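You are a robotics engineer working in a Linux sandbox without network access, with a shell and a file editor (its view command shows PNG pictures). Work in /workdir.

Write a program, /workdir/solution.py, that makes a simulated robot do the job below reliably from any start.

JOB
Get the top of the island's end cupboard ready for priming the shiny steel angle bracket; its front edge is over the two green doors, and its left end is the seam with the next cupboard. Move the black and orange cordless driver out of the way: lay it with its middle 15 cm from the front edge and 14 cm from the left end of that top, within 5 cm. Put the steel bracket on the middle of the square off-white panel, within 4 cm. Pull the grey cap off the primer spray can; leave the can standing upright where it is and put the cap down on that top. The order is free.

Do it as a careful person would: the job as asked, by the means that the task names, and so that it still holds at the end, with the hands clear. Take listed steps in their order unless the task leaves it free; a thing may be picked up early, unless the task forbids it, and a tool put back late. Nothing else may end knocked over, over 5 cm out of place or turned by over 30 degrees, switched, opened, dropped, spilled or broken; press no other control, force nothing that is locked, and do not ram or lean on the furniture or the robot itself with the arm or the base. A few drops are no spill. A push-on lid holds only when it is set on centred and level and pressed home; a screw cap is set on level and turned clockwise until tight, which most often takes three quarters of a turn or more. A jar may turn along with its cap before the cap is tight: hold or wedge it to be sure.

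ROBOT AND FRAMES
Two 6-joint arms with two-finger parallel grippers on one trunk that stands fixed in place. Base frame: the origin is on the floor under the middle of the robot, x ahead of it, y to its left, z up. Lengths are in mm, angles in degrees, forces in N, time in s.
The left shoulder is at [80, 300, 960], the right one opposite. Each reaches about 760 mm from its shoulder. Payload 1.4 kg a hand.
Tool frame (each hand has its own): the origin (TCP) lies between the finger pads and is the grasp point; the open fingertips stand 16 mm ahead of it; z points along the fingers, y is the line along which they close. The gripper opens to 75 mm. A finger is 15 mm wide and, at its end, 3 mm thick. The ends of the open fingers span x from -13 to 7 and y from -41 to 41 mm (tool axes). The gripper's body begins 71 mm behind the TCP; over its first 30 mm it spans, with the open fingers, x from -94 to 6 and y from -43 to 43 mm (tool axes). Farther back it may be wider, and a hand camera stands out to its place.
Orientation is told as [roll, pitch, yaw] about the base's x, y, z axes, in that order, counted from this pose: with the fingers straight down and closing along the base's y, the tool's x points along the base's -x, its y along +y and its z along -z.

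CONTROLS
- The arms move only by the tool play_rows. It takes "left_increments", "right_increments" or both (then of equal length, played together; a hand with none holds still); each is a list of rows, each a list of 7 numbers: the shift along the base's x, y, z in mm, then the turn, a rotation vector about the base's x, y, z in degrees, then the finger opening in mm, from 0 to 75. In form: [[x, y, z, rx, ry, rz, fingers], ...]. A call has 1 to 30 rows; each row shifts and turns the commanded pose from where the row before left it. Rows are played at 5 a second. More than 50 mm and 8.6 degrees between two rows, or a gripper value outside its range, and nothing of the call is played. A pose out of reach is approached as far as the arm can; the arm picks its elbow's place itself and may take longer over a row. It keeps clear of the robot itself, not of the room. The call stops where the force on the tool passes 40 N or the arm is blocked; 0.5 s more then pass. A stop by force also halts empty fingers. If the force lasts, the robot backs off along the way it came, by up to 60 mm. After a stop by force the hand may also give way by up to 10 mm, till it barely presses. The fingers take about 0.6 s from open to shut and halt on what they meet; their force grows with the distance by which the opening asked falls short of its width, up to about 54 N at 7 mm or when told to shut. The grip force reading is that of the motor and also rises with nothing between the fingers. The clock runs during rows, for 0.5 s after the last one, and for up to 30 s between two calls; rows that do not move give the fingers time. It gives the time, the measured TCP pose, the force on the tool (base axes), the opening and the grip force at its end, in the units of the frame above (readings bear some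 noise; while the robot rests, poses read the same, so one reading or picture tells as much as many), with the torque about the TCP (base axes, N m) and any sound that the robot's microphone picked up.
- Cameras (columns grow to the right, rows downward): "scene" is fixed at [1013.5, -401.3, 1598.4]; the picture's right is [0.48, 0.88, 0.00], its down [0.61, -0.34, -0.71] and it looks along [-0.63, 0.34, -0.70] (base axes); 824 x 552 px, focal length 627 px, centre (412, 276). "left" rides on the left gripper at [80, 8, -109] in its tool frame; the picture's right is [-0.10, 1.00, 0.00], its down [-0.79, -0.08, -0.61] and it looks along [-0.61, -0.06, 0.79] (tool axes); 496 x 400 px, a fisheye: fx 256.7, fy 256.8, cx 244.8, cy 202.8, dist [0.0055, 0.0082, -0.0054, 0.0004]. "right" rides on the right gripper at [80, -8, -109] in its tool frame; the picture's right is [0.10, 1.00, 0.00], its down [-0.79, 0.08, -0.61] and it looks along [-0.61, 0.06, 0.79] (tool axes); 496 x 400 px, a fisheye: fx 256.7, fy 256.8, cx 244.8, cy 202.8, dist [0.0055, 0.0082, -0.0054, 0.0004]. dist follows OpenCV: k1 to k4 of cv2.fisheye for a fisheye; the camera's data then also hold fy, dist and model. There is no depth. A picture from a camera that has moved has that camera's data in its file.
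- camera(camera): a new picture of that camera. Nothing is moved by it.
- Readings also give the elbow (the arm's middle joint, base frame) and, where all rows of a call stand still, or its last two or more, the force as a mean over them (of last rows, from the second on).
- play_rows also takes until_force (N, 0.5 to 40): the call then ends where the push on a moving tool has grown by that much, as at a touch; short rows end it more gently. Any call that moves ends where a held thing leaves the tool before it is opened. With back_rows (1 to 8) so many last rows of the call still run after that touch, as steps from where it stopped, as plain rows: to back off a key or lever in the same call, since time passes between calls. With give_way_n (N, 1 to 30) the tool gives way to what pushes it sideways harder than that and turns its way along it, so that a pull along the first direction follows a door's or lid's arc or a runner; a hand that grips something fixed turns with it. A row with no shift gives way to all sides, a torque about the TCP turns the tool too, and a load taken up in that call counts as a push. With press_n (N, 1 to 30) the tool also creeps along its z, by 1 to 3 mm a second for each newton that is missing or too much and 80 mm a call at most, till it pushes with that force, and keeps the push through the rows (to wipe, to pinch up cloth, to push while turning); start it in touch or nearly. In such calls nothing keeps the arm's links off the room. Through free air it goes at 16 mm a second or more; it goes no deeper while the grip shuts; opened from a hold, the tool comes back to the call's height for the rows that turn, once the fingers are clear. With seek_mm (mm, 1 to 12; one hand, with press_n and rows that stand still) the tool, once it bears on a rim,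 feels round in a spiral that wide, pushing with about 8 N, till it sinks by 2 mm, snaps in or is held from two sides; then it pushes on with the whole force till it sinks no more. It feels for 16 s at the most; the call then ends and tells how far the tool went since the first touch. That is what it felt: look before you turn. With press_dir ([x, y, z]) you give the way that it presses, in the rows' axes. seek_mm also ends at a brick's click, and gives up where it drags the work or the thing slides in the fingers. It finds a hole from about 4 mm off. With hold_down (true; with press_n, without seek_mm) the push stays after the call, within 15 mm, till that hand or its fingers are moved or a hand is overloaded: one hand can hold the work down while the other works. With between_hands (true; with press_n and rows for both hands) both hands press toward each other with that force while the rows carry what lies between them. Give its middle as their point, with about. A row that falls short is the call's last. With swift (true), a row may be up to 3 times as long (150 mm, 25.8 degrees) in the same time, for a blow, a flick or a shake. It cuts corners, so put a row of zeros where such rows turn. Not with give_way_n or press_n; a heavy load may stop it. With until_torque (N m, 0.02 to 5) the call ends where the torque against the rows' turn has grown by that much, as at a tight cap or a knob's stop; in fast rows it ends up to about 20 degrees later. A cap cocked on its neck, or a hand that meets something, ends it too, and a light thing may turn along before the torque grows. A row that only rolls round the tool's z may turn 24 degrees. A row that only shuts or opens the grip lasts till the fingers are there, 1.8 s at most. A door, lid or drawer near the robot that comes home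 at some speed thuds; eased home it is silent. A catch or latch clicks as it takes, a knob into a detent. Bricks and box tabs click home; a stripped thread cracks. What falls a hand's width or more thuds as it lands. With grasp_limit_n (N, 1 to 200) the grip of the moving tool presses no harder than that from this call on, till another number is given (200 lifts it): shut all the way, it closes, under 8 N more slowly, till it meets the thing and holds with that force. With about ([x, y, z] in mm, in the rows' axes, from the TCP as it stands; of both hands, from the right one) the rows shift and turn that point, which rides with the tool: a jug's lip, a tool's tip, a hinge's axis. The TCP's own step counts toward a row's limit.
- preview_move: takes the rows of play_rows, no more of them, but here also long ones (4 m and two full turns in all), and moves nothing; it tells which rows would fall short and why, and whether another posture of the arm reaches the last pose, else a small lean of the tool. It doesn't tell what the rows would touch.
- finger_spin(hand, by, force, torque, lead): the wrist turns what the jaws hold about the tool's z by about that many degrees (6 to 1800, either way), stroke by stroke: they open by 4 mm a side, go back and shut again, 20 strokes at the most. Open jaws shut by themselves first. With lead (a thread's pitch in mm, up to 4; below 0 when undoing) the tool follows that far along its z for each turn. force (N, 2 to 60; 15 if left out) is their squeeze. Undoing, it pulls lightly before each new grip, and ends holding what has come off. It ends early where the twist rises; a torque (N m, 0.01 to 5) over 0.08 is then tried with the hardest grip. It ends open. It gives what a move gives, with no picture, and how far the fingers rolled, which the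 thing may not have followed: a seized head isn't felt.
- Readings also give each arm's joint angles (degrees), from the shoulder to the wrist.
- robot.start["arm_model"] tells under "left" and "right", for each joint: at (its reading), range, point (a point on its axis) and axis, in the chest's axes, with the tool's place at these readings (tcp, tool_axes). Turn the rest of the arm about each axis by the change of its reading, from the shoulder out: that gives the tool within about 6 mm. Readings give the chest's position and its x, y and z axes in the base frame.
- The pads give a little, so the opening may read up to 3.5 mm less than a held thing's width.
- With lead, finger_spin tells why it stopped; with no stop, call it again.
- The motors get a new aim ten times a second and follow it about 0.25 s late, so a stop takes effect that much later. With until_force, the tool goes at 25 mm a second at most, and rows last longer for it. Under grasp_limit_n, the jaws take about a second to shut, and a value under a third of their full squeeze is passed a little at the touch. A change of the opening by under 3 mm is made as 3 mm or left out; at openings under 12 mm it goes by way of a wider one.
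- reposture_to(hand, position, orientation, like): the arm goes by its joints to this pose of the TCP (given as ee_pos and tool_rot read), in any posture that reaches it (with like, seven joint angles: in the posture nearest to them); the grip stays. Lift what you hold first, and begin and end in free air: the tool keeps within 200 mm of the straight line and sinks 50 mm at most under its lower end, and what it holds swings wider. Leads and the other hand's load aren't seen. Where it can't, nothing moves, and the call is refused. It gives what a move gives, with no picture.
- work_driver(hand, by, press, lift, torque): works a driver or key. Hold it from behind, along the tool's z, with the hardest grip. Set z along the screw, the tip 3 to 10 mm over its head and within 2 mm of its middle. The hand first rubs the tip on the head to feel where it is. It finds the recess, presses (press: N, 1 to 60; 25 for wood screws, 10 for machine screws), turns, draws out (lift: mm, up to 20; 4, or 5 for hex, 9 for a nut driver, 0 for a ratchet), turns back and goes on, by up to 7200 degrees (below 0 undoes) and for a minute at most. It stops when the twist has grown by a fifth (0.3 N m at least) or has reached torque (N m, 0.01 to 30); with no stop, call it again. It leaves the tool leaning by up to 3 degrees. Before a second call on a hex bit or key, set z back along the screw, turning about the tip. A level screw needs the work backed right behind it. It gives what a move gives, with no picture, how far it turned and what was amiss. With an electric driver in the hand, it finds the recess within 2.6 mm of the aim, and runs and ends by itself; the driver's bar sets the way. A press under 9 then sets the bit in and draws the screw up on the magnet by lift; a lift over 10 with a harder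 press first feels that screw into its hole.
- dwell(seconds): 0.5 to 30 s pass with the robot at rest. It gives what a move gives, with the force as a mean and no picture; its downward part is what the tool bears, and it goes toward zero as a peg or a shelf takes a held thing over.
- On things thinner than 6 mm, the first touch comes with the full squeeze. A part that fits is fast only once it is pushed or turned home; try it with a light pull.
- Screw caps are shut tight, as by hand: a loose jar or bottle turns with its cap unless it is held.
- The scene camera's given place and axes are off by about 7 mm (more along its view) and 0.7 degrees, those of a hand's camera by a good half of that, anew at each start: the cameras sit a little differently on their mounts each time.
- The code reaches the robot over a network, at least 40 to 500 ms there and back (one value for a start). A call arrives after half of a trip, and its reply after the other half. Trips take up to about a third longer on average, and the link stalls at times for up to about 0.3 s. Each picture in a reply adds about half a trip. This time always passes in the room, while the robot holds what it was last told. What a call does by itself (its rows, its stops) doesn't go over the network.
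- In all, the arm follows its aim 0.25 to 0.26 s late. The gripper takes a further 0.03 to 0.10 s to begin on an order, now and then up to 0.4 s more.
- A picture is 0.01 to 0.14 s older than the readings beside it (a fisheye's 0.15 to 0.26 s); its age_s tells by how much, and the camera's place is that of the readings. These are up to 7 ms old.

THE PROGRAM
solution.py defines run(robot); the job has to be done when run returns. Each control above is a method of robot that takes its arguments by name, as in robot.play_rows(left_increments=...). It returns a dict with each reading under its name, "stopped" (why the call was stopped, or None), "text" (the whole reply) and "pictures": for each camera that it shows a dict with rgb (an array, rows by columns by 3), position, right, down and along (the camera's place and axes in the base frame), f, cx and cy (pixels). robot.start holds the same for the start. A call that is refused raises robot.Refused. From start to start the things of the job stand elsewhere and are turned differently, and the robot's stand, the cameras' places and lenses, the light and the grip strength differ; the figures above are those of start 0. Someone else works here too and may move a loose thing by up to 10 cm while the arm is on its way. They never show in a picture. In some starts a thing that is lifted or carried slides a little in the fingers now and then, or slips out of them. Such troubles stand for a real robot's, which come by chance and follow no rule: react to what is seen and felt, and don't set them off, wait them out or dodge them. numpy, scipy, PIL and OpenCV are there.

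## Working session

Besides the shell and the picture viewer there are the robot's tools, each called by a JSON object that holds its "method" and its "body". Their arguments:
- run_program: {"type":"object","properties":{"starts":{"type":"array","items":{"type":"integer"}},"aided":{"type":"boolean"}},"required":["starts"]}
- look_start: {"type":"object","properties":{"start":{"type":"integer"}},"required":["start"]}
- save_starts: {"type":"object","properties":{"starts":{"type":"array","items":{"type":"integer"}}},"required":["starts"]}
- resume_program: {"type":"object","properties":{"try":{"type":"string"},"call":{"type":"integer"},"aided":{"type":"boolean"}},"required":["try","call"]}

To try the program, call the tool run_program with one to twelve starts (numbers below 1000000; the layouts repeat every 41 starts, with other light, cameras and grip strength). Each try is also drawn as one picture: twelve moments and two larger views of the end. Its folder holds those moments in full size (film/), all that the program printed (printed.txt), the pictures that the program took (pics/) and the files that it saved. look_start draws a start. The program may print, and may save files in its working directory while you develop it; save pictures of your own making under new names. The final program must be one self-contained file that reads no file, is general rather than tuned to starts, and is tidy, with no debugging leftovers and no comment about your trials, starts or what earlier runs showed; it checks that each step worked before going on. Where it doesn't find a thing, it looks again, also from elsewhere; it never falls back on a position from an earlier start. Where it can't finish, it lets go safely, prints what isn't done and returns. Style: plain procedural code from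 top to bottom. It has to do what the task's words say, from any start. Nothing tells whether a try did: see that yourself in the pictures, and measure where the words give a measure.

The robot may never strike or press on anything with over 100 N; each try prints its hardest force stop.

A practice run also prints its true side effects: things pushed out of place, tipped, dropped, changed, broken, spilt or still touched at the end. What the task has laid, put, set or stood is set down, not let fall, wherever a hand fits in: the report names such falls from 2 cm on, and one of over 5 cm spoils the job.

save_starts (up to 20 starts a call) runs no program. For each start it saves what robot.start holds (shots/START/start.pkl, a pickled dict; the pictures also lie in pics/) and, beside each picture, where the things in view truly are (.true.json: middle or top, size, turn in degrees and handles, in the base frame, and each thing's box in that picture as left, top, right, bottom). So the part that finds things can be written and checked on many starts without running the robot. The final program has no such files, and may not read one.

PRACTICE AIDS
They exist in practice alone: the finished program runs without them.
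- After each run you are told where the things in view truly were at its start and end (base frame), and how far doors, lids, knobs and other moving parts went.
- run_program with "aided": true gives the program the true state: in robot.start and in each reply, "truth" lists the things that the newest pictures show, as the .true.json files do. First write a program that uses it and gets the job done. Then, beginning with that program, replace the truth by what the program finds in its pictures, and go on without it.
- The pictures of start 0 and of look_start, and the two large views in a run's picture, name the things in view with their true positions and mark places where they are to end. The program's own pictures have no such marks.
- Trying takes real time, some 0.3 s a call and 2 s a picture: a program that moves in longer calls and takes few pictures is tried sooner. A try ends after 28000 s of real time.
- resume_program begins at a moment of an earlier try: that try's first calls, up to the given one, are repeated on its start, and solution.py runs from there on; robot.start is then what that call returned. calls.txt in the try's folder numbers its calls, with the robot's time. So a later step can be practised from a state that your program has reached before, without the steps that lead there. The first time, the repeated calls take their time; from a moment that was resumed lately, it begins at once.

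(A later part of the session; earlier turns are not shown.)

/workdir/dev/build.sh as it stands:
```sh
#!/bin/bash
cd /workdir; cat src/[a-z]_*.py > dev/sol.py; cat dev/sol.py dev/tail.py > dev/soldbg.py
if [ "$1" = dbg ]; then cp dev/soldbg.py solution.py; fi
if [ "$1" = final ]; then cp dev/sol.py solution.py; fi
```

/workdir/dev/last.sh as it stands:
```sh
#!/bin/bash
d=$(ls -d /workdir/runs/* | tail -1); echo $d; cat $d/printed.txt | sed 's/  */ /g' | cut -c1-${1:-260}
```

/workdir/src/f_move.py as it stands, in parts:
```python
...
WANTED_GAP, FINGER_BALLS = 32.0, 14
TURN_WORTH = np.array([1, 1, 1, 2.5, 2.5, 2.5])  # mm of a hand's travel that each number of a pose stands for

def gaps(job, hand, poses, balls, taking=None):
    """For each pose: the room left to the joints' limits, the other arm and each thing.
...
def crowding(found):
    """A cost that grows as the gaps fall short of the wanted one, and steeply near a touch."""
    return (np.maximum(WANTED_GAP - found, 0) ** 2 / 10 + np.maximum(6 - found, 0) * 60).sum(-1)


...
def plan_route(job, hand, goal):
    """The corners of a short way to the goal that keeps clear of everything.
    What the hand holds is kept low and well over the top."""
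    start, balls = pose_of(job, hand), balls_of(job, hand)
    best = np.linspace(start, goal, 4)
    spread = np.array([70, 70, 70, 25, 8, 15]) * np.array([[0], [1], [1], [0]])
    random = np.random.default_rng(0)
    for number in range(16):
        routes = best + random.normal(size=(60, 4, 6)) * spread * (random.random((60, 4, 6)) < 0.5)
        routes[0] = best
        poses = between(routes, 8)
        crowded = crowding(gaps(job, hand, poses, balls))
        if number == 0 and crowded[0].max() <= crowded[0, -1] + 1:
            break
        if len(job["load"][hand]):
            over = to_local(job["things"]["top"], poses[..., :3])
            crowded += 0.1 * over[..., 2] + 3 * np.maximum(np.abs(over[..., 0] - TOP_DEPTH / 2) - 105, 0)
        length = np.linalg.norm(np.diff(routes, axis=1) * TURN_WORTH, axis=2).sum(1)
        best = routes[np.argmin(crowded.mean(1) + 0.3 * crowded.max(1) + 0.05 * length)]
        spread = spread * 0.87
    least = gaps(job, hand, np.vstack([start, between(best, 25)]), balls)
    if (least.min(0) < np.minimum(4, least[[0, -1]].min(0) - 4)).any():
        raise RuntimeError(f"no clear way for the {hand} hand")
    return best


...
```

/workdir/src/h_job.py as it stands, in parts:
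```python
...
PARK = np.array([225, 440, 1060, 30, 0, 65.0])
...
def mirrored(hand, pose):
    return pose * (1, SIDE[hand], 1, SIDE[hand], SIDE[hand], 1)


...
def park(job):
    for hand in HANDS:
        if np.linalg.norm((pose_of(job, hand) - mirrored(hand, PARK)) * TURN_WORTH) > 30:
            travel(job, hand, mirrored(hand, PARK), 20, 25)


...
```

{"method": "run_program", "body": {"starts": [0]}}

```text
start 0: the program ran to its end; ended at 39 s after 18 calls; force stops 0; side effects: none; picture: runs/006_start0/film.png
truly, at the start (base frame, mm): cordless driver middle [389.0, 55.0, 903.0], turned -18.0 degrees; island end cupboard top top [450.0, -43.0, 870.0], turned -90.0 degrees; steel bracket middle [345.0, -161.0, 895.0], turned -94.0 degrees; primed panel middle [489.0, -254.0, 879.0], turned 89.0 degrees; spray can middle [576.0, -17.0, 959.0], turned -80.0 degrees; tool battery middle [437.0, 163.0, 908.0], turned -18.0 degrees; battery one release catch middle [491.0, 143.0, 907.0], turned to -0.0 degrees (shut 0.0, open 12.0); cordless driver trigger middle [413.0, 37.0, 902.0], slid to -0.0 (shut 0.0, open 9.0); cordless driver direction switch middle [329.0, -24.0, 899.0], slid to 0.0 (shut 0.0, open 14.0); cordless driver chuck middle [462.0, -28.0, 900.0], turned to 0.0 degrees (shut 0.0, open 360.0); lid middle [576.0, -17.0, 1043.0], turned -80.0 degrees
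truly, at the end (base frame, mm): cordless driver middle [389.0, 55.0, 903.0], turned -18.0 degrees; island end cupboard top top [450.0, -43.0, 870.0], turned -90.0 degrees; steel bracket middle [345.0, -161.0, 895.0], turned -94.0 degrees; primed panel middle [489.0, -254.0, 879.0], turned 89.0 degrees; spray can middle [576.0, -17.0, 959.0], turned -80.0 degrees; tool battery middle [437.0, 163.0, 908.0], turned -18.0 degrees; battery one release catch middle [491.0, 143.0, 907.0], turned to -0.0 degrees (shut 0.0, open 12.0)
truly, parts that move: battery one release catch turns from 0 (shut) to 12 (open) degrees: -0 at the start, -0 to -0 on the way, -0 at the end; cordless driver trigger slides from 0 (shut) to 9 (open) mm: -0 at the start, -0 to -0 on the way, -0 at the end; cordless driver direction switch slides from 0 (shut) to 14 (open) mm: 0 at the start, 0 to 0 on the way, 0 at the end; cordless driver chuck turns from 0 (shut) to 360 (open) degrees: 0 at the start, 0 to 0 on the way, 0 at the end
farther than a row can; nothing moved
[ 25.1| 23] route right [ 228.  -449.7  998.8  -20.3  -13.6   53.3] [ 224.5 -440.6 1026.3  -23.8   -5.8   59. ] [ 225. -440. 1060.  -30.    0.   65.] {'reach': 9}
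driver: row 1 steps farther than a row can; nothing moved
[ 25.1| 24] route right [ 228.  -449.7  998.8  -20.3  -13.6   53.3] [ 224.5 -440.6 1026.3  -23.8   -5.8   59. ] [ 225. -440. 1060.  -30.    0.   65.] {'reach': 9}
driver: row 1 steps farther than a row can; nothing moved
[ 25.1| 24] route right [ 228.  -449.7  998.8  -20.3  -13.6   53.3] [ 224.5 -440.6 1026.3  -23.8   -5.8   59. ] [ 225. -440. 1060.  -30.    0.   65.] {'reach': 9}
driver: row 1 steps farther than a row can; nothing moved
[ 25.1| 25] route right [ 228.  -449.7  998.8  -20.3  -13.6   53.3] [ 224.5 -440.6 1026.3  -23.8   -5.8   59. ] [ 225. -440. 1060.  -30.    0.   65.] {'reach': 9}
driver: row 1 steps farther than a row can; nothing moved
[ 25.1| 25] route right [ 228.  -449.7  998.8  -20.3  -13.6   53.3] [ 224.5 -440.6 1026.3  -23.8   -5.8   59. ] [ 225. -440. 1060.  -30.    0.   65.] {'reach': 9}
driver: row 1 steps farther than a row can; nothing moved
[ 25.1| 26] route right [ 228.  -449.7  998.8  -20.3  -13.6   53.3] [ 224.5 -440.6 1026.3  -23.8   -5.8   59. ] [ 225. -440. 1060.  -30.    0.   65.] {'reach': 9}
driver: row 1 steps farther than a row can; nothing moved
[ 25.1| 27] route right [ 228.  -449.7  998.8  -20.3  -13.6   53.3] [ 224.5 -440.6 1026.3  -23.8   -5.8   59. ] [ 225. -440. 1060.  -30.    0.   65.] {'reach': 9}
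driver: row 1 steps farther than a row can; nothing moved
[ 25.1| 27] route right [ 228.  -449.7  998.8  -20.3  -13.6   53.3] [ 224.5 -440.6 1026.3  -23.8   -5.8   59. ] [ 225. -440. 1060.  -30.    0.   65.] {'reach': 9}
driver: row 1 steps farther than a row can; nothing moved
[ 25.1| 28] route right [ 228.  -449.7  998.8  -20.3  -13.6   53.3] [ 224.5 -440.6 1026.3  -23.8   -5.8   59. ] [ 225. -440. 1060.  -30.    0.   65.] {'reach': 9}
driver: row 1 steps farther than a row can; nothing moved
[ 25.1| 29] route right [ 228.  -449.7  998.8  -20.3  -13.6   53.3] [ 224.5 -440.6 1026.3  -23.8   -5.8   59. ] [ 225. -440. 1060.  -30.    0.   65.] {'reach': 9}
driver: row 1 steps farther than a row can; nothing moved
[ 25.1| 29] route right [ 228.  -449.7  998.8  -20.3  -13.6   53.3] [ 224.5 -440.6 1026.3  -23.8   -5.8   59. ] [ 225. -440. 1060.  -30.    0.   65.] {'reach': 9}
driver: row 1 steps farther than a row can; nothing moved
not done: driver, cap, bracket
```

```bash
cd /workdir; python - <<'E'
s=open('src/f_move.py').read()
s=s.replace("[1, 1, 1, 2.5, 2.5, 2.5]","[1, 1, 1, 3, 3, 3]")
s=s.replace('''    best = np.linspace(start, goal, 4)
''','''    best = np.linspace(start, goal, 4)
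    crowded = crowding(gaps(job, hand, np.linspace(start, goal, 40), balls))
    if crowded.max() <= max(crowded[0], crowded[-1]) + 1:
        return best
''')
s=s.replace('''        if number == 0 and crowded[0].max() <= crowded[0, -1] + 1:
            break
''','').replace("for number in range(16)","for _ in range(16)")
open('src/f_move.py','w').write(s)
s=open('src/h_job.py').read()
s=s.replace("mirrored(hand, PARK), 20, 25)","mirrored(hand, PARK), 20)")
open('src/h_job.py','w').write(s)
E
dev/build.sh dbg
```

```text
(no output)
```

{"method": "run_program", "body": {"starts": [0]}}

```text
start 0: the program ran to its end; ended at 315 s after 128 calls; force stops 0; side effects: none; picture: runs/007_start0/film.png
truly, at the start (base frame, mm): cordless driver middle [389.0, 55.0, 903.0], turned -18.0 degrees; island end cupboard top top [450.0, -43.0, 870.0], turned -90.0 degrees; steel bracket middle [345.0, -161.0, 895.0], turned -94.0 degrees; primed panel middle [489.0, -254.0, 879.0], turned 89.0 degrees; spray can middle [576.0, -17.0, 959.0], turned -80.0 degrees; tool battery middle [437.0, 163.0, 908.0], turned -18.0 degrees; battery one release catch middle [491.0, 143.0, 907.0], turned to -0.0 degrees (shut 0.0, open 12.0); cordless driver trigger middle [413.0, 37.0, 902.0], slid to -0.0 (shut 0.0, open 9.0); cordless driver direction switch middle [329.0, -24.0, 899.0], slid to 0.0 (shut 0.0, open 14.0); cordless driver chuck middle [462.0, -28.0, 900.0], turned to 0.0 degrees (shut 0.0, open 360.0); lid middle [576.0, -17.0, 1043.0], turned -80.0 degrees
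truly, at the end (base frame, mm): cordless driver middle [432.0, 222.0, 903.0], turned -13.0 degrees; island end cupboard top top [450.0, -43.0, 870.0], turned -90.0 degrees; steel bracket middle [497.0, -261.0, 913.0], turned -92.0 degrees; primed panel middle [487.0, -261.0, 879.0], turned 91.0 degrees; spray can middle [572.0, -14.0, 959.0], turned -78.0 degrees; tool battery middle [470.0, 334.0, 908.0], turned -13.0 degrees; battery one release catch middle [525.0, 319.0, 907.0], turned to -0.0 degrees (shut 0.0, open 12.0); cordless driver trigger middle [457.0, 206.0, 902.0], slid to -0.0 (shut 0.0, open 9.0); cordless driver direction switch middle [379.0, 138.0, 899.0], slid to 0.0 (shut 0.0, open 14.0); cordless driver chuck middle [512.0, 145.0, 900.0], turned to -0.4 degrees (shut 0.0, open 360.0)
truly, parts that move: battery one release catch turns from 0 (shut) to 12 (open) degrees: -0 at the start, -0 to -0 on the way, -0 at the end; cordless driver trigger slides from 0 (shut) to 9 (open) mm: -0 at the start, -0 to -0 on the way, -0 at the end; cordless driver direction switch slides from 0 (shut) to 14 (open) mm: 0 at the start, 0 to 0 on the way, 0 at the end; cordless driver chuck turns from 0 (shut) to 360 (open) degrees: 0 at the start, -0.4 to 0 on the way, -0.4 at the end; island inner door turns from 0 (shut) to 100 (open) degrees: 0 at the start, 0 to 0 on the way, 0 at the end; island end door turns from 0 (shut) to 100 (open) degrees: 0 at the start, 0 to 0 on the way, 0 at the end
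0.6  1.3  1.3] w 50.1 
[280.1| 57]    r 1 [ 353.8 -220.8  888.5    0.6    2.8   55.8] miss [-0.8 -0.7 -1.2 -0.1 -0.1  0. ] F [1.9 1.2 1.9] w 3.4 
[281.7| 57]    r 2 [ 353.8 -220.6  888.7    0.6    3.1   55.7] miss [-4.8 -3.5 -6.5 -0.  -1.   1.3] F [ 1.3  1.  -2.6] w 3.4 
[284.0| 57]    r 5 [ 352.8 -220.5  922.4    0.7    3.1   56. ] miss [-1.   0.3 -2.1  0.1  0.3  0.3] F [-0.2  0.3 -3.5] w 3.4 
[284.0| 57] LAY right bracket [-59.9 -14.   18.5 -86.2   2.8  55.8] [ 488.3 -260.4  888.    86.8]
[284.0| 57] route right [ 368.1 -233.2  937.5    0.5    6.3   53.4] [ 393.3 -252.8  938.1   -0.3    5.5   53.9] [ 498.9 -321.   942.5    0.6    2.8   55.8] {'panel': 27}
[289.4| 57]    r 17 [ 499.8 -317.1  948.2    0.6    3.2   54.8] miss [ 0.9  3.9  5.7  0.   0.4 -0.9] F [-5.5  1.3 -2.7] w 3.4 
[293.8| 59]    r 6 [ 501.8 -320.4  921.8    0.7    3.    55.6] miss [ 2.9  0.6  3.3  0.1  0.2 -0.1] F [0.4 0.5 1.2] w 3.4 
[295.6| 59]    r 3 [ 502.  -321.1  912.9    0.7    3.    55.5] miss [ 0.2 -0.7 -0.9  0.  -0.  -0.1] F [0.7 0.7 1.4] w 3.4 
[297.5| 59]    r 3 [ 503.1 -320.9  908.3    0.8    2.9   55. ] miss [ 1.3 -0.5 -5.5  0.1 -0.1 -0.6] F [2.  0.2 1.9] w 3.4 
[299.3| 59]    r 3 [ 506.2 -321.8  907.9    0.8    2.8   54.2] miss [ 4.4 -1.4 -5.9  0.1 -0.1 -1.4] F [0.3 0.8 5.7] w 3.4 
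[301.2| 59]    r 3 [ 509.8 -322.1  907.6    0.9    2.7   52.8] miss [ 8.  -1.7 -6.2  0.1 -0.3 -2.9] F [0.6 0.3 9.3] w 3.4 
[303.0| 59]    r 3 [ 509.4 -321.9  907.9    0.9    2.8   52.8] miss [  7.6  -1.5 -25.7   0.2  -0.2  -2.8] F [-2.8  0.4 -0.4] w 3.4 
[304.7| 59]    r 2 [ 509.5 -321.3  907.6    0.9    2.7   53.1] miss [ 0.1  0.6 -0.3  0.  -0.1  0.2] F [-2.5  0.1  3.4] w 3.4 
[306.5| 59]    r 1 [ 504.  -320.5  900.     0.9    2.9   54.9] miss [-5.5  0.8 -7.6 -0.1  0.2  1.9] F [-1.9 -0.2  2.2] w 49.8 
[309.7| 59]    r 10 [ 449.9 -325.2  953.8    0.5    3.1   57.5] miss [ -5.3  -0.4 -15.7  -0.4   0.2   2.6] F [ 2.4  0.7 -1.5] w 49.8 
[309.7| 59] route right [ 374.9 -363.5  989.2   -9.7    2.1   60. ] [ 300.  -401.7 1024.6  -19.8    1.    62.5] [ 225. -440. 1060.  -30.   -0.   65.] {'bracket': 12}
[314.0| 59]    r 15 [ 224.2 -442.  1063.5  -30.4   -0.1   64.7] miss [-0.8 -2.   3.5 -0.4 -0.1 -0.3] F [ 1.2  1.3 -2.5] w 49.8 
[314.0| 63] survey 39 scene {'top': [300.0, 376.0, 870.0, 0.0], 'panel': [488.0, -260.0, 870.0, 1.0], 'driver': [433.0, 221.0, 870.0, 347.0], 'open can': [571.0, -13.0, 870.0, -0.0], 'cap': [362.0, -12.0, 870.0, 0.0], 'bracket': [498.0, -262.0, 888.0, 89.0]} missing []
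all done
```

```bash
cd /workdir; dev/last.sh 220
```

```text
/workdir/runs/007_start0
find_hand_mount [ 2.6 -5.1 -4.8] 0.89
find_hand_mount [-1.5 0.7 -0.2] 0.89
find_scene_mount [-5.2 -2.6 -4.7] 0.88
find_top [300. 376. 870. 0.] 0.75
 low scene look 3 bracket [ 560.7 -330.2 888. 0.3 -0. -0. ] 0.39
[ 0.0| 19] survey 3 scene {'top': [300.0, 376.0, 870.0, 0.0], 'can': [576.0, -17.0, 870.0, -0.0], 'driver': [390.0, 54.0, 870.0, 342.0], 'panel': [491.0, -254.0, 870.0, -1.0], 'bracket': [344.0, -160.0, 870.0, 87.0]} mis
[ 0.0| 19] route left [ 278.5 347.9 1042.3 10. 0.1 81.6] [ 251.8 394. 1051.1 20. 0.1 73.3] [ 225. 440. 1060. 30. 0. 65.] {'reach': 2}
[ 23.2| 19] l 12 [ 225.5 440.5 1059.5 30.3 0.3 65.2] miss [ 0.5 0.5 -0.5 0.3 0.3 0.2] F [2.5 0.7 2.7] w 75.0 
[ 23.2| 19] route right [ 233.3 -453.7 1042.3 -10.4 0.2 81.6] [ 229.2 -446.8 1051.2 -20.2 0.1 73.3] [ 225. -440. 1060. -30. -0. 65.] {'reach': 1}
[ 26.3| 19] r 9 [ 226. -439.4 1061.2 -29.3 0.1 65.2] miss [1. 0.6 1.2 0.7 0.1 0.2] F [ 2.4 -0.8 3.6] w 75.0 
[ 26.3| 20] survey 4 scene {'top': [300.0, 376.0, 870.0, 0.0], 'can': [576.0, -17.0, 870.0, -0.0], 'driver': [390.0, 55.0, 870.0, 342.0], 'panel': [491.0, -254.0, 870.0, -1.0], 'bracket': [343.0, -160.0, 870.0, 87.0]} mi
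[ 26.3| 20] TAKE left driver [ -2.5 34. 31. -90. 4. 82. ]
[ 26.3| 20] route left [ 282.3 328.3 1041.2 -15.8 1.5 70.8] [ 339.1 216. 1023. -62. 2.7 76.4] [ 395.9 103.8 1004.7 -108.1 4. 82. ] {}
[ 36.3| 20] l 30 [ 394.8 104.4 1005.4 -108.1 4. 81.6] miss [-1.1 0.6 0.7 -0. -0. -0.4] F [-2.3 1.8 -1.6] w 75.0 
 hand look 6 driver [389.6 54.5 871.8 341.5 0.5 -0.6] 0.84
[ 41.4| 22] l 6 [ 398.1 97.7 968.5 -108.6 4. 81.6] miss [ 1.4 0.6 4.5 -0.1 0.4 0.3] F [0.5 0.5 1.8] w 75.0 
 hand look 8 driver [389.3 54.2 871.8 341.5 0.8 -0.7] 0.76
[ 46.1| 23] l 5 [ 398.3 92.6 937.2 -108.8 3.9 81.1] miss [ 1.3 0.1 0.8 -0.4 0.2 0.1] F [ 1. -0.1 1.9] w 75.0 
 hand look 10 driver [388.7 54. 872.1 341.4 0.5 -0.4] 0.79
[ 50.9| 25] l 5 [ 397.8 86. 903. -108.4 3.7 81. ] miss [ 0.6 -1. -0.1 0.1 -0.2 -0.4] F [0.5 0.3 2. ] w 75.0 
[ 52.5| 25] l 1 [ 398.2 86. 902.8 -108.8 3.7 80.9] miss [ 0.4 0. -0.2 -0.4 -0. -0.1] F [1.9 0. 2.5] w 44.2 
[ 55.8| 25] l 10 [ 397.6 87. 905.3 -108.7 3.6 81. ] miss [-17.3 10.2 -38.8 0.1 -7.5 1.5] F [ 4.3 -1.2 -9.7] w 43.4 
[ 58.0| 25] l 5 [ 391.3 87.2 926.4 -108.3 1.1 81.2] miss [ -6.9 1.2 -12.4 0.5 -2.6 0.3] F [ -6.6 5. -19.3] w 42.6 
[ 59.9| 25] l 3 [ 396.3 86.3 932.5 -108.8 2. 80.9] miss [-1.9 0.3 -6.3 0. -1.7 0. ] F [ -4.5 2.9 -19.1] w 42.6 
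[ 59.9| 25] LAY left driver [ -2. 32.5 32.8 -450.7 3.7 80.9] [433.3 223.6 870. 341.9]
[ 59.9| 26] route left [ 381.7 116.9 937. -123.1 5.9 80.3] [ 417.8 197. 938.4 -116.9 8. 79.6] [ 441.5 255.1 938.8 -108.8 3.7 80.9] {'top': 28, 'can': 23}
[ 66.0| 26] l 19 [ 436.1 248.4 944.1 -107.9 4.2 77.9] miss [-5.4 -6.7 5.3 0.9 0.6 -3. ] F [ -9.8 1.1 -20.3] w 42.0 
[ 67.7| 26] l 2 [ 440.2 254.1 938.1 -109.4 3.3 79.9] miss [-1.3 -1. -0.7 -0.6 -0.3 -1. ] F [ -9.6 1.3 -19.7] w 42.0 
[ 71.1| 27] l 4 [ 443.4 254.7 918.3 -109.1 4.2 80.8] miss [ 1.9 -0.4 3.5 -0.3 0.6 -0.1] F [ 1.6 0.3 -14.5] w 42.0 
[ 72.9| 27] l 3 [ 441.6 254.7 911.4 -109. 4.2 80.8] miss [-1.8 0. 1.1 0.1 0. 0. ] F [ 4.4 0.1 -12.8] w 42.0 
[ 74.8| 27] l 3 [ 441.4 254.6 911.2 -109.1 4.4 80.8] miss [-2. -0.1 0.9 0. 0.2 -0. ] F [ 7.5 0.1 -8.3] w 42.0 
[ 76.6| 27] l 3 [ 441.3 255.4 908.3 -108.8 4.9 80.7] miss [-2.1 0.7 -2. 0.3 0.7 -0.1] F [ 6.2 1.1 -4.6] w 42.0 
[ 78.5| 27] l 3 [ 441.2 255.6 908.5 -108.8 4.9 80.7] miss [ -2.2 0.9 -17.8 0.3 0.7 -0.1] F [ 0.1 0.8 -11.5] w 42.0 
[ 81.7| 27] l 10 [ 440.3 255.1 906.9 -108.8 4.6 80.5] miss [-0.9 -0.5 -1.6 -0. -0.3 -0.2] F [-1.7 1.9 0.3] w 42.0 
[ 83.4| 27] l 1 [ 449.6 252.7 907.8 -109. 6.7 80.8] miss [ 9.3 -2.4 0.9 -0.2 2.1 0.4] F [-2.9 1.1 -0.7] w 75.0 
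[ 86.6| 27] l 10 [ 447.9 267.6 987.1 -109.2 6.7 81. ] miss [ 3.2 -1.1 -4. -0.2 0. 0.2] F [-1.2 -0.5 -3.1] w 75.0 
[ 86.6| 27] route left [ 373.6 325.1 1011.4 -62.8 4.5 75.7] [ 299.3 382.5 1035.7 -16.4 2.2 70.3] [ 225. 440. 1060. 30. 0. 65.] {'driver': 29}
[ 93.2| 27] l 27 [ 227.8 441.5 1067.5 29.8 1.2 64.6] miss [ 2.8 1.5 7.5 -0.2 1.2 -0.4] F [2.1 0.6 2. ] w 75.0 
[ 93.2| 28] survey 12 scene {'top': [300.0, 376.0, 870.0, 0.0], 'can': [577.0, -17.0, 870.0, -0.0], 'panel': [491.0, -254.0, 870.0, -1.0], 'bracket': [343.0, -160.0, 870.0, 87.0], 'driver': [433.0, 221.0, 870.0, 347.0]} 
[ 93.2| 29] plan right [ -2.5 -3. 108.8 50. 0. 12. ] left [ -0.2 0.9 176.3 -80. 0. 18. ]
[ 93.2| 29] TAKE right can [ -2.5 -3. 108.8 50. 0. 12. ]
[ 93.2| 29] route right [ 382.8 -250.5 1043.9 18.8 1.2 41.3] [ 426. -200. 1039.2 30.3 1.3 34. ] [ 508.8 -98.5 1000.7 50. 0. 12. ] {}
[103.0| 29] r 28 [ 507.5 -102.8 1000.6 49.3 0.1 12.1] miss [-1.3 -4.3 -0.1 -0.7 0.1 0.1] F [-4.5 -1.7 -0.1] w 75.0 
 hand look 14 can [585.6 -3.5 845.7 -0. -8.4 2.3] 0.77
[108.7| 31] r 10 [545.5 -50.6 967.2 50.6 3.6 3.8] miss [ 1.4 2.4 -0.3 0.3 -0. -0.3] F [-3.8 -1.7 1.8] w 75.0 
 hand look 16 can [593.2 -1.2 863.1 -0. -7.3 2.3] 0.32
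cap: the right hand does not see the can where it should be
[114.2| 32] r 9 [ 494.3 -109.5 975.5 50.6 3.5 2.8] miss [ 2.4 6.8 2.7 0. -0.1 -0.9] F [ 4.5 2.5 -0.9] w 75.0 
[114.2| 33] route right [ 485. -249.4 1201.6 42.9 -11. 40.6] [ 311.1 -369.6 1111.9 -4.9 -4.8 58.3] [ 225. -440. 1060. -30. 0. 65.] {'reach': 29, 'top': 18, 'panel': 0, 'bracket': 25}
[124.3| 33] r 37 [ 222.8 -445.9 1057.8 -30.3 0.1 66.1] miss [-2.2 -5.9 -2.2 -0.3 0.1 1.1] F [ 2.6 -0.2 3.9] w 75.0 
[124.3| 37] survey 17 scene {'top': [300.0, 376.0, 870.0, 0.0], 'can': [577.0, -17.0, 870.0, -0.0], 'panel': [488.0, -260.0, 870.0, 1.0], 'bracket': [343.0, -160.0, 870.0, 87.0], 'driver': [433.0, 221.0, 870.0, 347.0]} m
[124.3| 37] plan right [ -2. -3.4 108.8 60. 0. 12. ] left [ -0.3 0.8 176.4 -70. 0. 26. ]
[124.3| 37] TAKE right can [ -2. -3.4 108.8 60. 0. 12. ]
[124.3| 37] route right [ 323.2 -333.6 1038.8 -0.2 0.1 48.1] [ 423.6 -221.4 1019.7 29.9 0. 30. ] [ 524. -109.1 1000.7 60. 0. 12. ] {}
[137.2| 37] r 30 [ 520.6 -113. 998.4 59.4 0.1 12.4] miss [-3.4 -3.9 -2.3 -0.6 0.1 0.4] F [-4.3 -0.9 -0. ] w 75.0 
 hand look 19 can [575.1 -16.9 857.7 -0. -1.8 -1.4] 0.91
[142.1| 38] r 7 [542.2 -71.4 981.3 60.7 2.1 11. ] miss [-0.6 1.4 1.9 0.7 -0. -0.2] F [-5.5 -1.9 0.3] w 75.0 
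 hand look 21 can [577.7 -19.8 859.3 -0. -0.6 -1.8] 0.87
[146.4| 40] r 4 [560.9 -51.6 979.4 60.3 1.3 11.6] miss [ 1.8 0.4 4.2 0.3 -0.5 -0.8] F [-6.6 -2.5 -0.2] w 75.0 
[147.8| 40] r 1 [560.9 -51.7 978.1 59.8 1.5 12. ] miss [ 1.8 0.3 2.9 -0.2 -0.3 -0.4] F [-1.2 -1.2 1. ] w 75.0 
 hand look 23 can [579.3 -20.3 860.6 -0. 0.7 -2.5] 0.61
[152.3| 41] r 5 [573.6 -23.8 966.5 59.8 1.9 14. ] miss [-3.7 -0.1 -3. -0.2 0.1 0.1] F [-6.6 -3. 0.2] w 75.0 
[153.7| 41] r 1 [577.5 -22.9 969.4 59.9 2. 14.1] miss [ 0.2 0.8 -0.1 -0.1 0.2 0.2] F [-6.1 -1.9 -0.9] w 75.0 
[155.4| 41] r 1 [578.7 -22.7 969.8 59.8 2.1 14.2] miss [ 1.2 0.2 0.4 -0. 0.1 0.1] F [-3.7 -1.4 -0. ] w 65.0 
[155.4| 41] TAKE left can [ -0.3 0.8 176.4 -70. 0. 26. ]
[155.4| 41] route left [ 332.6 318.4 1075.4 -3.3 0.8 51.8] [ 438.7 195.6 1083.9 -36.6 0.4 38.9] [ 544.7 72.7 1092.5 -70. 0. 26. ] {}
[163.6| 41] l 30 [ 543.2 73.3 1097. -69.1 0.1 26.2] miss [-1.5 0.6 4.5 0.9 0.1 0.2] F [0. 0.3 1. ] w 75.0 
 hand look 25 can [571.9 -12.3 865.4 -0. 3.9 2. ] 0.75
[168.4| 42] l 6 [ 553. 40.2 1071.8 -70.5 1.1 21.7] miss [ 0.4 -0.7 2.8 -0.5 0.6 0. ] F [-1.2 0.6 0.9] w 75.0 
 hand look 27 can [571.4 -10.6 868.3 -0. 4.6 2.2] 0.53
[172.4| 43] l 4 [ 557.2 18.3 1058. -70.5 0.1 20.9] miss [-3.5 -0.7 -1.6 -0.5 -0.4 0. ] F [-6. 2.4 -1.2] w 75.0 
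[173.8| 43] l 1 [ 559.9 18.4 1057. -70.2 0.1 20.9] miss [-0.8 -0.6 -2.6 -0.2 -0.4 0. ] F [-7.1 2.3 -2.1] w 75.0 
 hand look 29 can [573. -12.6 869.3 -0. 4.3 2.3] 0.44
[177.9| 44] l 5 [ 575.8 -9.6 1048.6 -69.5 1. 21. ] miss [ 3.1 2.2 2.8 0.5 0.2 -0.1] F [-7.9 3.3 -2.4] w 75.0 
[179.4| 44] l 1 [ 576.2 -11.1 1048.9 -69.4 1.2 20.8] miss [ 3.5 0.7 3.1 0.5 0.5 -0.4] F [3. 1.1 2.3] w 75.0 
[180.9| 44] l 1 [ 576.7 -11.8 1047.9 -69.4 1.3 20.6] miss [ 4. -0. 2.1 0.5 0.5 -0.6] F [0.6 1.1 1.6] w 74.8 
[182.3| 44] l 1 [ 576.6 -11.9 1047.8 -69.5 1.3 20.6] miss [ 3.9 -0.1 2. 0.4 0.6 -0.6] F [-1.9 1.7 -0.4] w 74.8 
[183.8| 44] l 1 [ 576.2 -12.1 1048.1 -69.8 1.7 20.4] miss [ 3.5 -0.3 2.3 0.2 1. -0.7] F [ 5.6 -0.8 2.9] w 74.8 
[185.5| 44] l 1 [ 572.7 -14.4 1046.9 -70.4 1.1 20.7] miss [-3.5 -2.3 -1.2 -0.6 -0.5 0.2] F [ 3.5 -0.5 2.7] w 64.4 
[187.5| 44] l 4 [ 572.6 -14.1 1048.2 -70.4 1.2 20.6] miss [ 0.8 2.1 -20.2 0.7 -1.9 2.1] F [ 4.8 -1.3 -1.3] w 64.4 
[187.5| 44] r 4 [578.9 -23.3 969.1 59.7 2.3 14.2] miss [ 2.3 1.9 16. 0.4 -1.4 -1.7] F [-3.1 -2.1 3.6] w 65.0 
[189.6| 44] l 4 [ 572.5 -13.2 1049.4 -70.5 1.5 20.7] miss [ 2.4 4.4 -40.6 1.3 -3.6 4.4] F [ 5.5 -1.4 -4.4] w 64.4 
[189.6| 44] r 4 [579.5 -22.9 968.4 59.9 2.3 13.9] miss [ 5.8 4.5 31.8 1.2 -2.7 -3.9] F [-2. -1. 6.2] w 65.0 
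[191.7| 44] l 4 [ 572.1 -11.3 1050.6 -70.5 1.8 21. ] miss [ 4.6 7.4 -61. 1.9 -5.3 6.7] F [10.2 -3.6 -4.6] w 64.4 
[191.7| 44] r 4 [579.5 -21.1 967.9 60.3 2.4 13.6] miss [ 9.4 8.7 47.6 2.2 -3.8 -6.1] F [-3.9 -2.2 7.8] w 65.0 
[193.8| 44] l 4 [ 572.6 -9.6 1051.7 -70.4 2.4 21.3] miss [ 8.5 9.8 -81.5 2.6 -6.8 9. ] F [12.6 -3.6 -6.8] w 64.4 
[193.8| 44] r 4 [581.1 -19.4 967.5 60.4 2.2 12.8] miss [15. 13. 63.3 2.9 -5.2 -8.8] F [-4.5 -1.5 9.4] w 65.0 
[195.8| 44] l 4 [ 554.3 -19.2 1127.9 -74.3 8.3 14. ] miss [ -5.5 0.5 -26.8 -0.8 -3. 3.7] F [ 1.6 -0. -2.2] w 64.4 ['heard: pop']
[195.8| 44] r 4 [582.7 -17. 966.2 60.2 1.9 12.4] miss [ 21.1 18.1 77.9 3.4 -6.7 -11.1] F [-1.8 -0.2 10.7] w 65.0 ['heard: pop']
[200.1| 44] r 15 [582.2 -16.4 969.4 60.4 1.9 12.9] miss [ 3.1 6.8 -0.3 0.6 -0.4 -1.3] F [-0.3 1.1 -0.1] w 65.0 
[201.7| 44] r 2 [579.5 -20.4 970.2 60.2 2.1 14. ] miss [ 0.4 2.8 0.5 0.4 -0.3 -0.1] F [ 5.1 3.5 -0. ] w 65.0 
[201.7| 45] LAY left cap [ -4.6 2.4 29.9 -70.4 1.1 20.7] [360. -4. 870. 30.]
[201.7| 46] route left [ 525.8 32.8 1137. -67.5 3. 14.4] [354.3 -0.2 936.8 -40.5 -1.9 23.3] [354.8 -4.2 935.9 -40.4 1.1 20.7] {'arm': 23, 'top': 27}
[211.5| 46] l 32 [350.7 -6.7 954.2 -41.1 1.4 19.5] miss [-4.1 -2.5 18.3 -0.7 0.3 -1.1] F [0. 1.3 2.2] w 64.1 
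[213.4| 46] l 3 [354.5 -7.1 935.1 -40.7 1.5 20.1] miss [-0.3 -2.9 -0.8 -0.3 0.4 -0.5] F [-0.5 -0.2 3.1] w 64.1 
 low scene look 30 open can [569.3 -11. 870. -0. 0. 0. ] 0.43
cap: the open can is no longer where it was
[216.1| 46] l 3 [354.9 -5.5 926.6 -40.5 1.5 20.2] miss [ 0.4 1.6 -0.5 0.2 0. 0.1] F [-0. -0.4 2.3] w 64.1 
[218.0| 46] l 3 [355.1 -5.5 917.8 -40.5 1.5 20.2] miss [ 0.6 1.6 -9.3 0.2 0. 0.1] F [-0.8 0.1 3.2] w 64.1 
[219.8| 46] l 3 [354.5 -5.5 911.7 -40.5 1.5 20.1] miss [ 0. 1.6 -15.4 0.2 0. 0. ] F [-0. -0.7 2.8] w 64.1 
[221.7| 46] l 3 [354.5 -5.4 903.1 -40.5 1.5 20.1] miss [ 0. 1.7 -24. 0.2 0. 0. ] F [-0.8 -0.2 2.9] w 64.1 
[223.6| 46] l 3 [357.5 -8.3 901.8 -40.4 1.2 18.7] miss [ 3. -1.2 -25.3 0.3 -0.3 -1.5] F [-1.5 0.4 4.7] w 64.1 
[225.4| 46] l 3 [360.2 -10.7 902. -40.3 0.9 17. ] miss [ 5.7 -3.6 -25.1 0.3 -0.5 -3.2] F [-2.8 2.1 7.3] w 64.1 
[227.2| 46] l 3 [359.9 -10.3 902.3 -40.5 1. 17.6] miss [ 5.4 -3.2 -41.7 0.2 -0.5 -2.6] F [ 0.2 -1.4 -2.7] w 64.1 
[228.7| 46] l 1 [359.9 -10.3 902.3 -40.5 1. 17.6] miss [ 0. 0. 0. -0. 0. 0.] F [ 0. -1.2 -1.5] w 64.1 
[230.3| 46] l 1 [357.9 -7.6 896.4 -40.5 1.2 19.2] miss [-2. 2.7 -5.9 -0.1 0.2 1.6] F [ 0.1 -1.6 -0.6] w 75.0 
[233.4| 46] l 9 [296.4 45. 923.2 -40.5 1.5 19.9] miss [-0.1 0.9 -1.1 0. 0.3 0.8] F [ 3.3 -2.4 -1.1] w 75.0 
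[235.1| 46] r 1 [577.9 -23. 965.9 59.7 2.7 15.2] miss [-1. -1.5 -4.2 -0.7 0.6 0.9] F [ 4.6 2. -0.8] w 75.0 
[238.1| 46] r 9 [538.8 -97.1 986.8 59.3 2.7 15.8] miss [ 1.3 -2.7 -1.3 -0.4 0. 0.6] F [ 4.3 1.9 -0.9] w 75.0 
[238.1| 47] route left [ 273.9 226. 1029.7 -13.4 -3. 49.4] [ 241.2 354.4 1053.4 11.5 -3.6 61.1] [ 225. 440. 1060. 30. 0. 65.] {'trunk': 20}
[245.4| 47] l 27 [ 222.8 440.9 1055.2 29.9 0.3 65.6] miss [-2.2 0.9 -4.8 -0.1 0.3 0.6] F [-1.5 -2. -4.1] w 75.0 
[245.4| 47] route right [ 434.1 -211.7 1011.2 29.5 1.8 32.2] [ 329.5 -325.9 1035.6 -0.2 0.9 48.6] [ 225. -440. 1060. -30. -0. 65.] {}
[253.5| 47] r 30 [ 220.4 -442.6 1058.7 -30.2 0.1 64.8] miss [-4.6 -2.6 -1.3 -0.2 0.1 -0.2] F [-0.1 2.5 -2.8] w 75.0 
[253.5| 51] survey 31 scene {'top': [300.0, 376.0, 870.0, 0.0], 'panel': [488.0, -260.0, 870.0, 1.0], 'bracket': [343.0, -160.0, 870.0, 87.0], 'driver': [433.0, 221.0, 870.0, 347.0], 'open can': [571.0, -13.0, 870.0, -0.
[253.5| 51] TAKE right bracket [-58.5 0. 32. -90. 0. 50. ]
[253.5| 51] route right [ 237.8 -366.7 1033.3 -21.2 0.1 59.9] [ 255.2 -290.8 1007.9 -12.2 0. 54.9] [ 272.6 -214.9 982.4 -3.2 0. 50. ] {}
[262.6| 51] r 15 [ 272.9 -213.5 986.3 -2.7 0.2 50.2] miss [0.3 1.4 3.9 0.5 0.2 0.2] F [ 0.6 -1.7 1.5] w 50.1 
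 hand look 33 bracket [ 351.2 -162.8 861.3 89.2 -0.2 -6.9] 0.88
[268.3| 53] r 8 [ 310.3 -220. 939.8 -1.2 -0.1 56.3] miss [-0.2 0.7 -0.9 -0.3 -0.1 -0.6] F [-1.1 1.3 2.1] w 50.1 
 hand look 35 bracket [ 350.6 -163.3 860.8 89.6 -1.6 -6.7] 0.86
[273.1| 55] r 4 [ 328.7 -222. 919.5 -0.4 1.1 57.1] miss [ 0.4 -0.4 0.7 0.1 -0.4 0.4] F [-1.1 1.1 0.9] w 50.1 
 hand look 37 bracket [ 351.3 -162.5 858. 90.7 -2.6 -5.8] 0.86
[278.2| 56] r 5 [ 354.6 -220.1 889.7 0.7 2.9 55.8] miss [ 2.5 0.9 -0.3 0.1 0.2 -0. ] F [-0.6 1.3 1.3] w 50.1 
[280.1| 57] r 1 [ 353.8 -220.8 888.5 0.6 2.8 55.8] miss [-0.8 -0.7 -1.2 -0.1 -0.1 0. ] F [1.9 1.2 1.9] w 3.4 
[281.7| 57] r 2 [ 353.8 -220.6 888.7 0.6 3.1 55.7] miss [-4.8 -3.5 -6.5 -0. -1. 1.3] F [ 1.3 1. -2.6] w 3.4 
[284.0| 57] r 5 [ 352.8 -220.5 922.4 0.7 3.1 56. ] miss [-1. 0.3 -2.1 0.1 0.3 0.3] F [-0.2 0.3 -3.5] w 3.4 
[284.0| 57] LAY right bracket [-59.9 -14. 18.5 -86.2 2.8 55.8] [ 488.3 -260.4 888. 86.8]
[284.0| 57] route right [ 368.1 -233.2 937.5 0.5 6.3 53.4] [ 393.3 -252.8 938.1 -0.3 5.5 53.9] [ 498.9 -321. 942.5 0.6 2.8 55.8] {'panel': 27}
[289.4| 57] r 17 [ 499.8 -317.1 948.2 0.6 3.2 54.8] miss [ 0.9 3.9 5.7 0. 0.4 -0.9] F [-5.5 1.3 -2.7] w 3.4 
[293.8| 59] r 6 [ 501.8 -320.4 921.8 0.7 3. 55.6] miss [ 2.9 0.6 3.3 0.1 0.2 -0.1] F [0.4 0.5 1.2] w 3.4 
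[295.6| 59] r 3 [ 502. -321.1 912.9 0.7 3. 55.5] miss [ 0.2 -0.7 -0.9 0. -0. -0.1] F [0.7 0.7 1.4] w 3.4 
[297.5| 59] r 3 [ 503.1 -320.9 908.3 0.8 2.9 55. ] miss [ 1.3 -0.5 -5.5 0.1 -0.1 -0.6] F [2. 0.2 1.9] w 3.4 
[299.3| 59] r 3 [ 506.2 -321.8 907.9 0.8 2.8 54.2] miss [ 4.4 -1.4 -5.9 0.1 -0.1 -1.4] F [0.3 0.8 5.7] w 3.4 
[301.2| 59] r 3 [ 509.8 -322.1 907.6 0.9 2.7 52.8] miss [ 8. -1.7 -6.2 0.1 -0.3 -2.9] F [0.6 0.3 9.3] w 3.4 
[303.0| 59] r 3 [ 509.4 -321.9 907.9 0.9 2.8 52.8] miss [ 7.6 -1.5 -25.7 0.2 -0.2 -2.8] F [-2.8 0.4 -0.4] w 3.4 
[304.7| 59] r 2 [ 509.5 -321.3 907.6 0.9 2.7 53.1] miss [ 0.1 0.6 -0.3 0. -0.1 0.2] F [-2.5 0.1 3.4] w 3.4 
[306.5| 59] r 1 [ 504. -320.5 900. 0.9 2.9 54.9] miss [-5.5 0.8 -7.6 -0.1 0.2 1.9] F [-1.9 -0.2 2.2] w 49.8 
[309.7| 59] r 10 [ 449.9 -325.2 953.8 0.5 3.1 57.5] miss [ -5.3 -0.4 -15.7 -0.4 0.2 2.6] F [ 2.4 0.7 -1.5] w 49.8 
[309.7| 59] route right [ 374.9 -363.5 989.2 -9.7 2.1 60. ] [ 300. -401.7 1024.6 -19.8 1. 62.5] [ 225. -440. 1060. -30. -0. 65.] {'bracket': 12}
[314.0| 59] r 15 [ 224.2 -442. 1063.5 -30.4 -0.1 64.7] miss [-0.8 -2. 3.5 -0.4 -0.1 -0.3] F [ 1.2 1.3 -2.5] w 49.8 
[314.0| 63] survey 39 scene {'top': [300.0, 376.0, 870.0, 0.0], 'panel': [488.0, -260.0, 870.0, 1.0], 'driver': [433.0, 221.0, 870.0, 347.0], 'open can': [571.0, -13.0, 870.0, -0.0], 'cap': [362.0, -12.0, 870.0, 0.0], 'b
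all done
```

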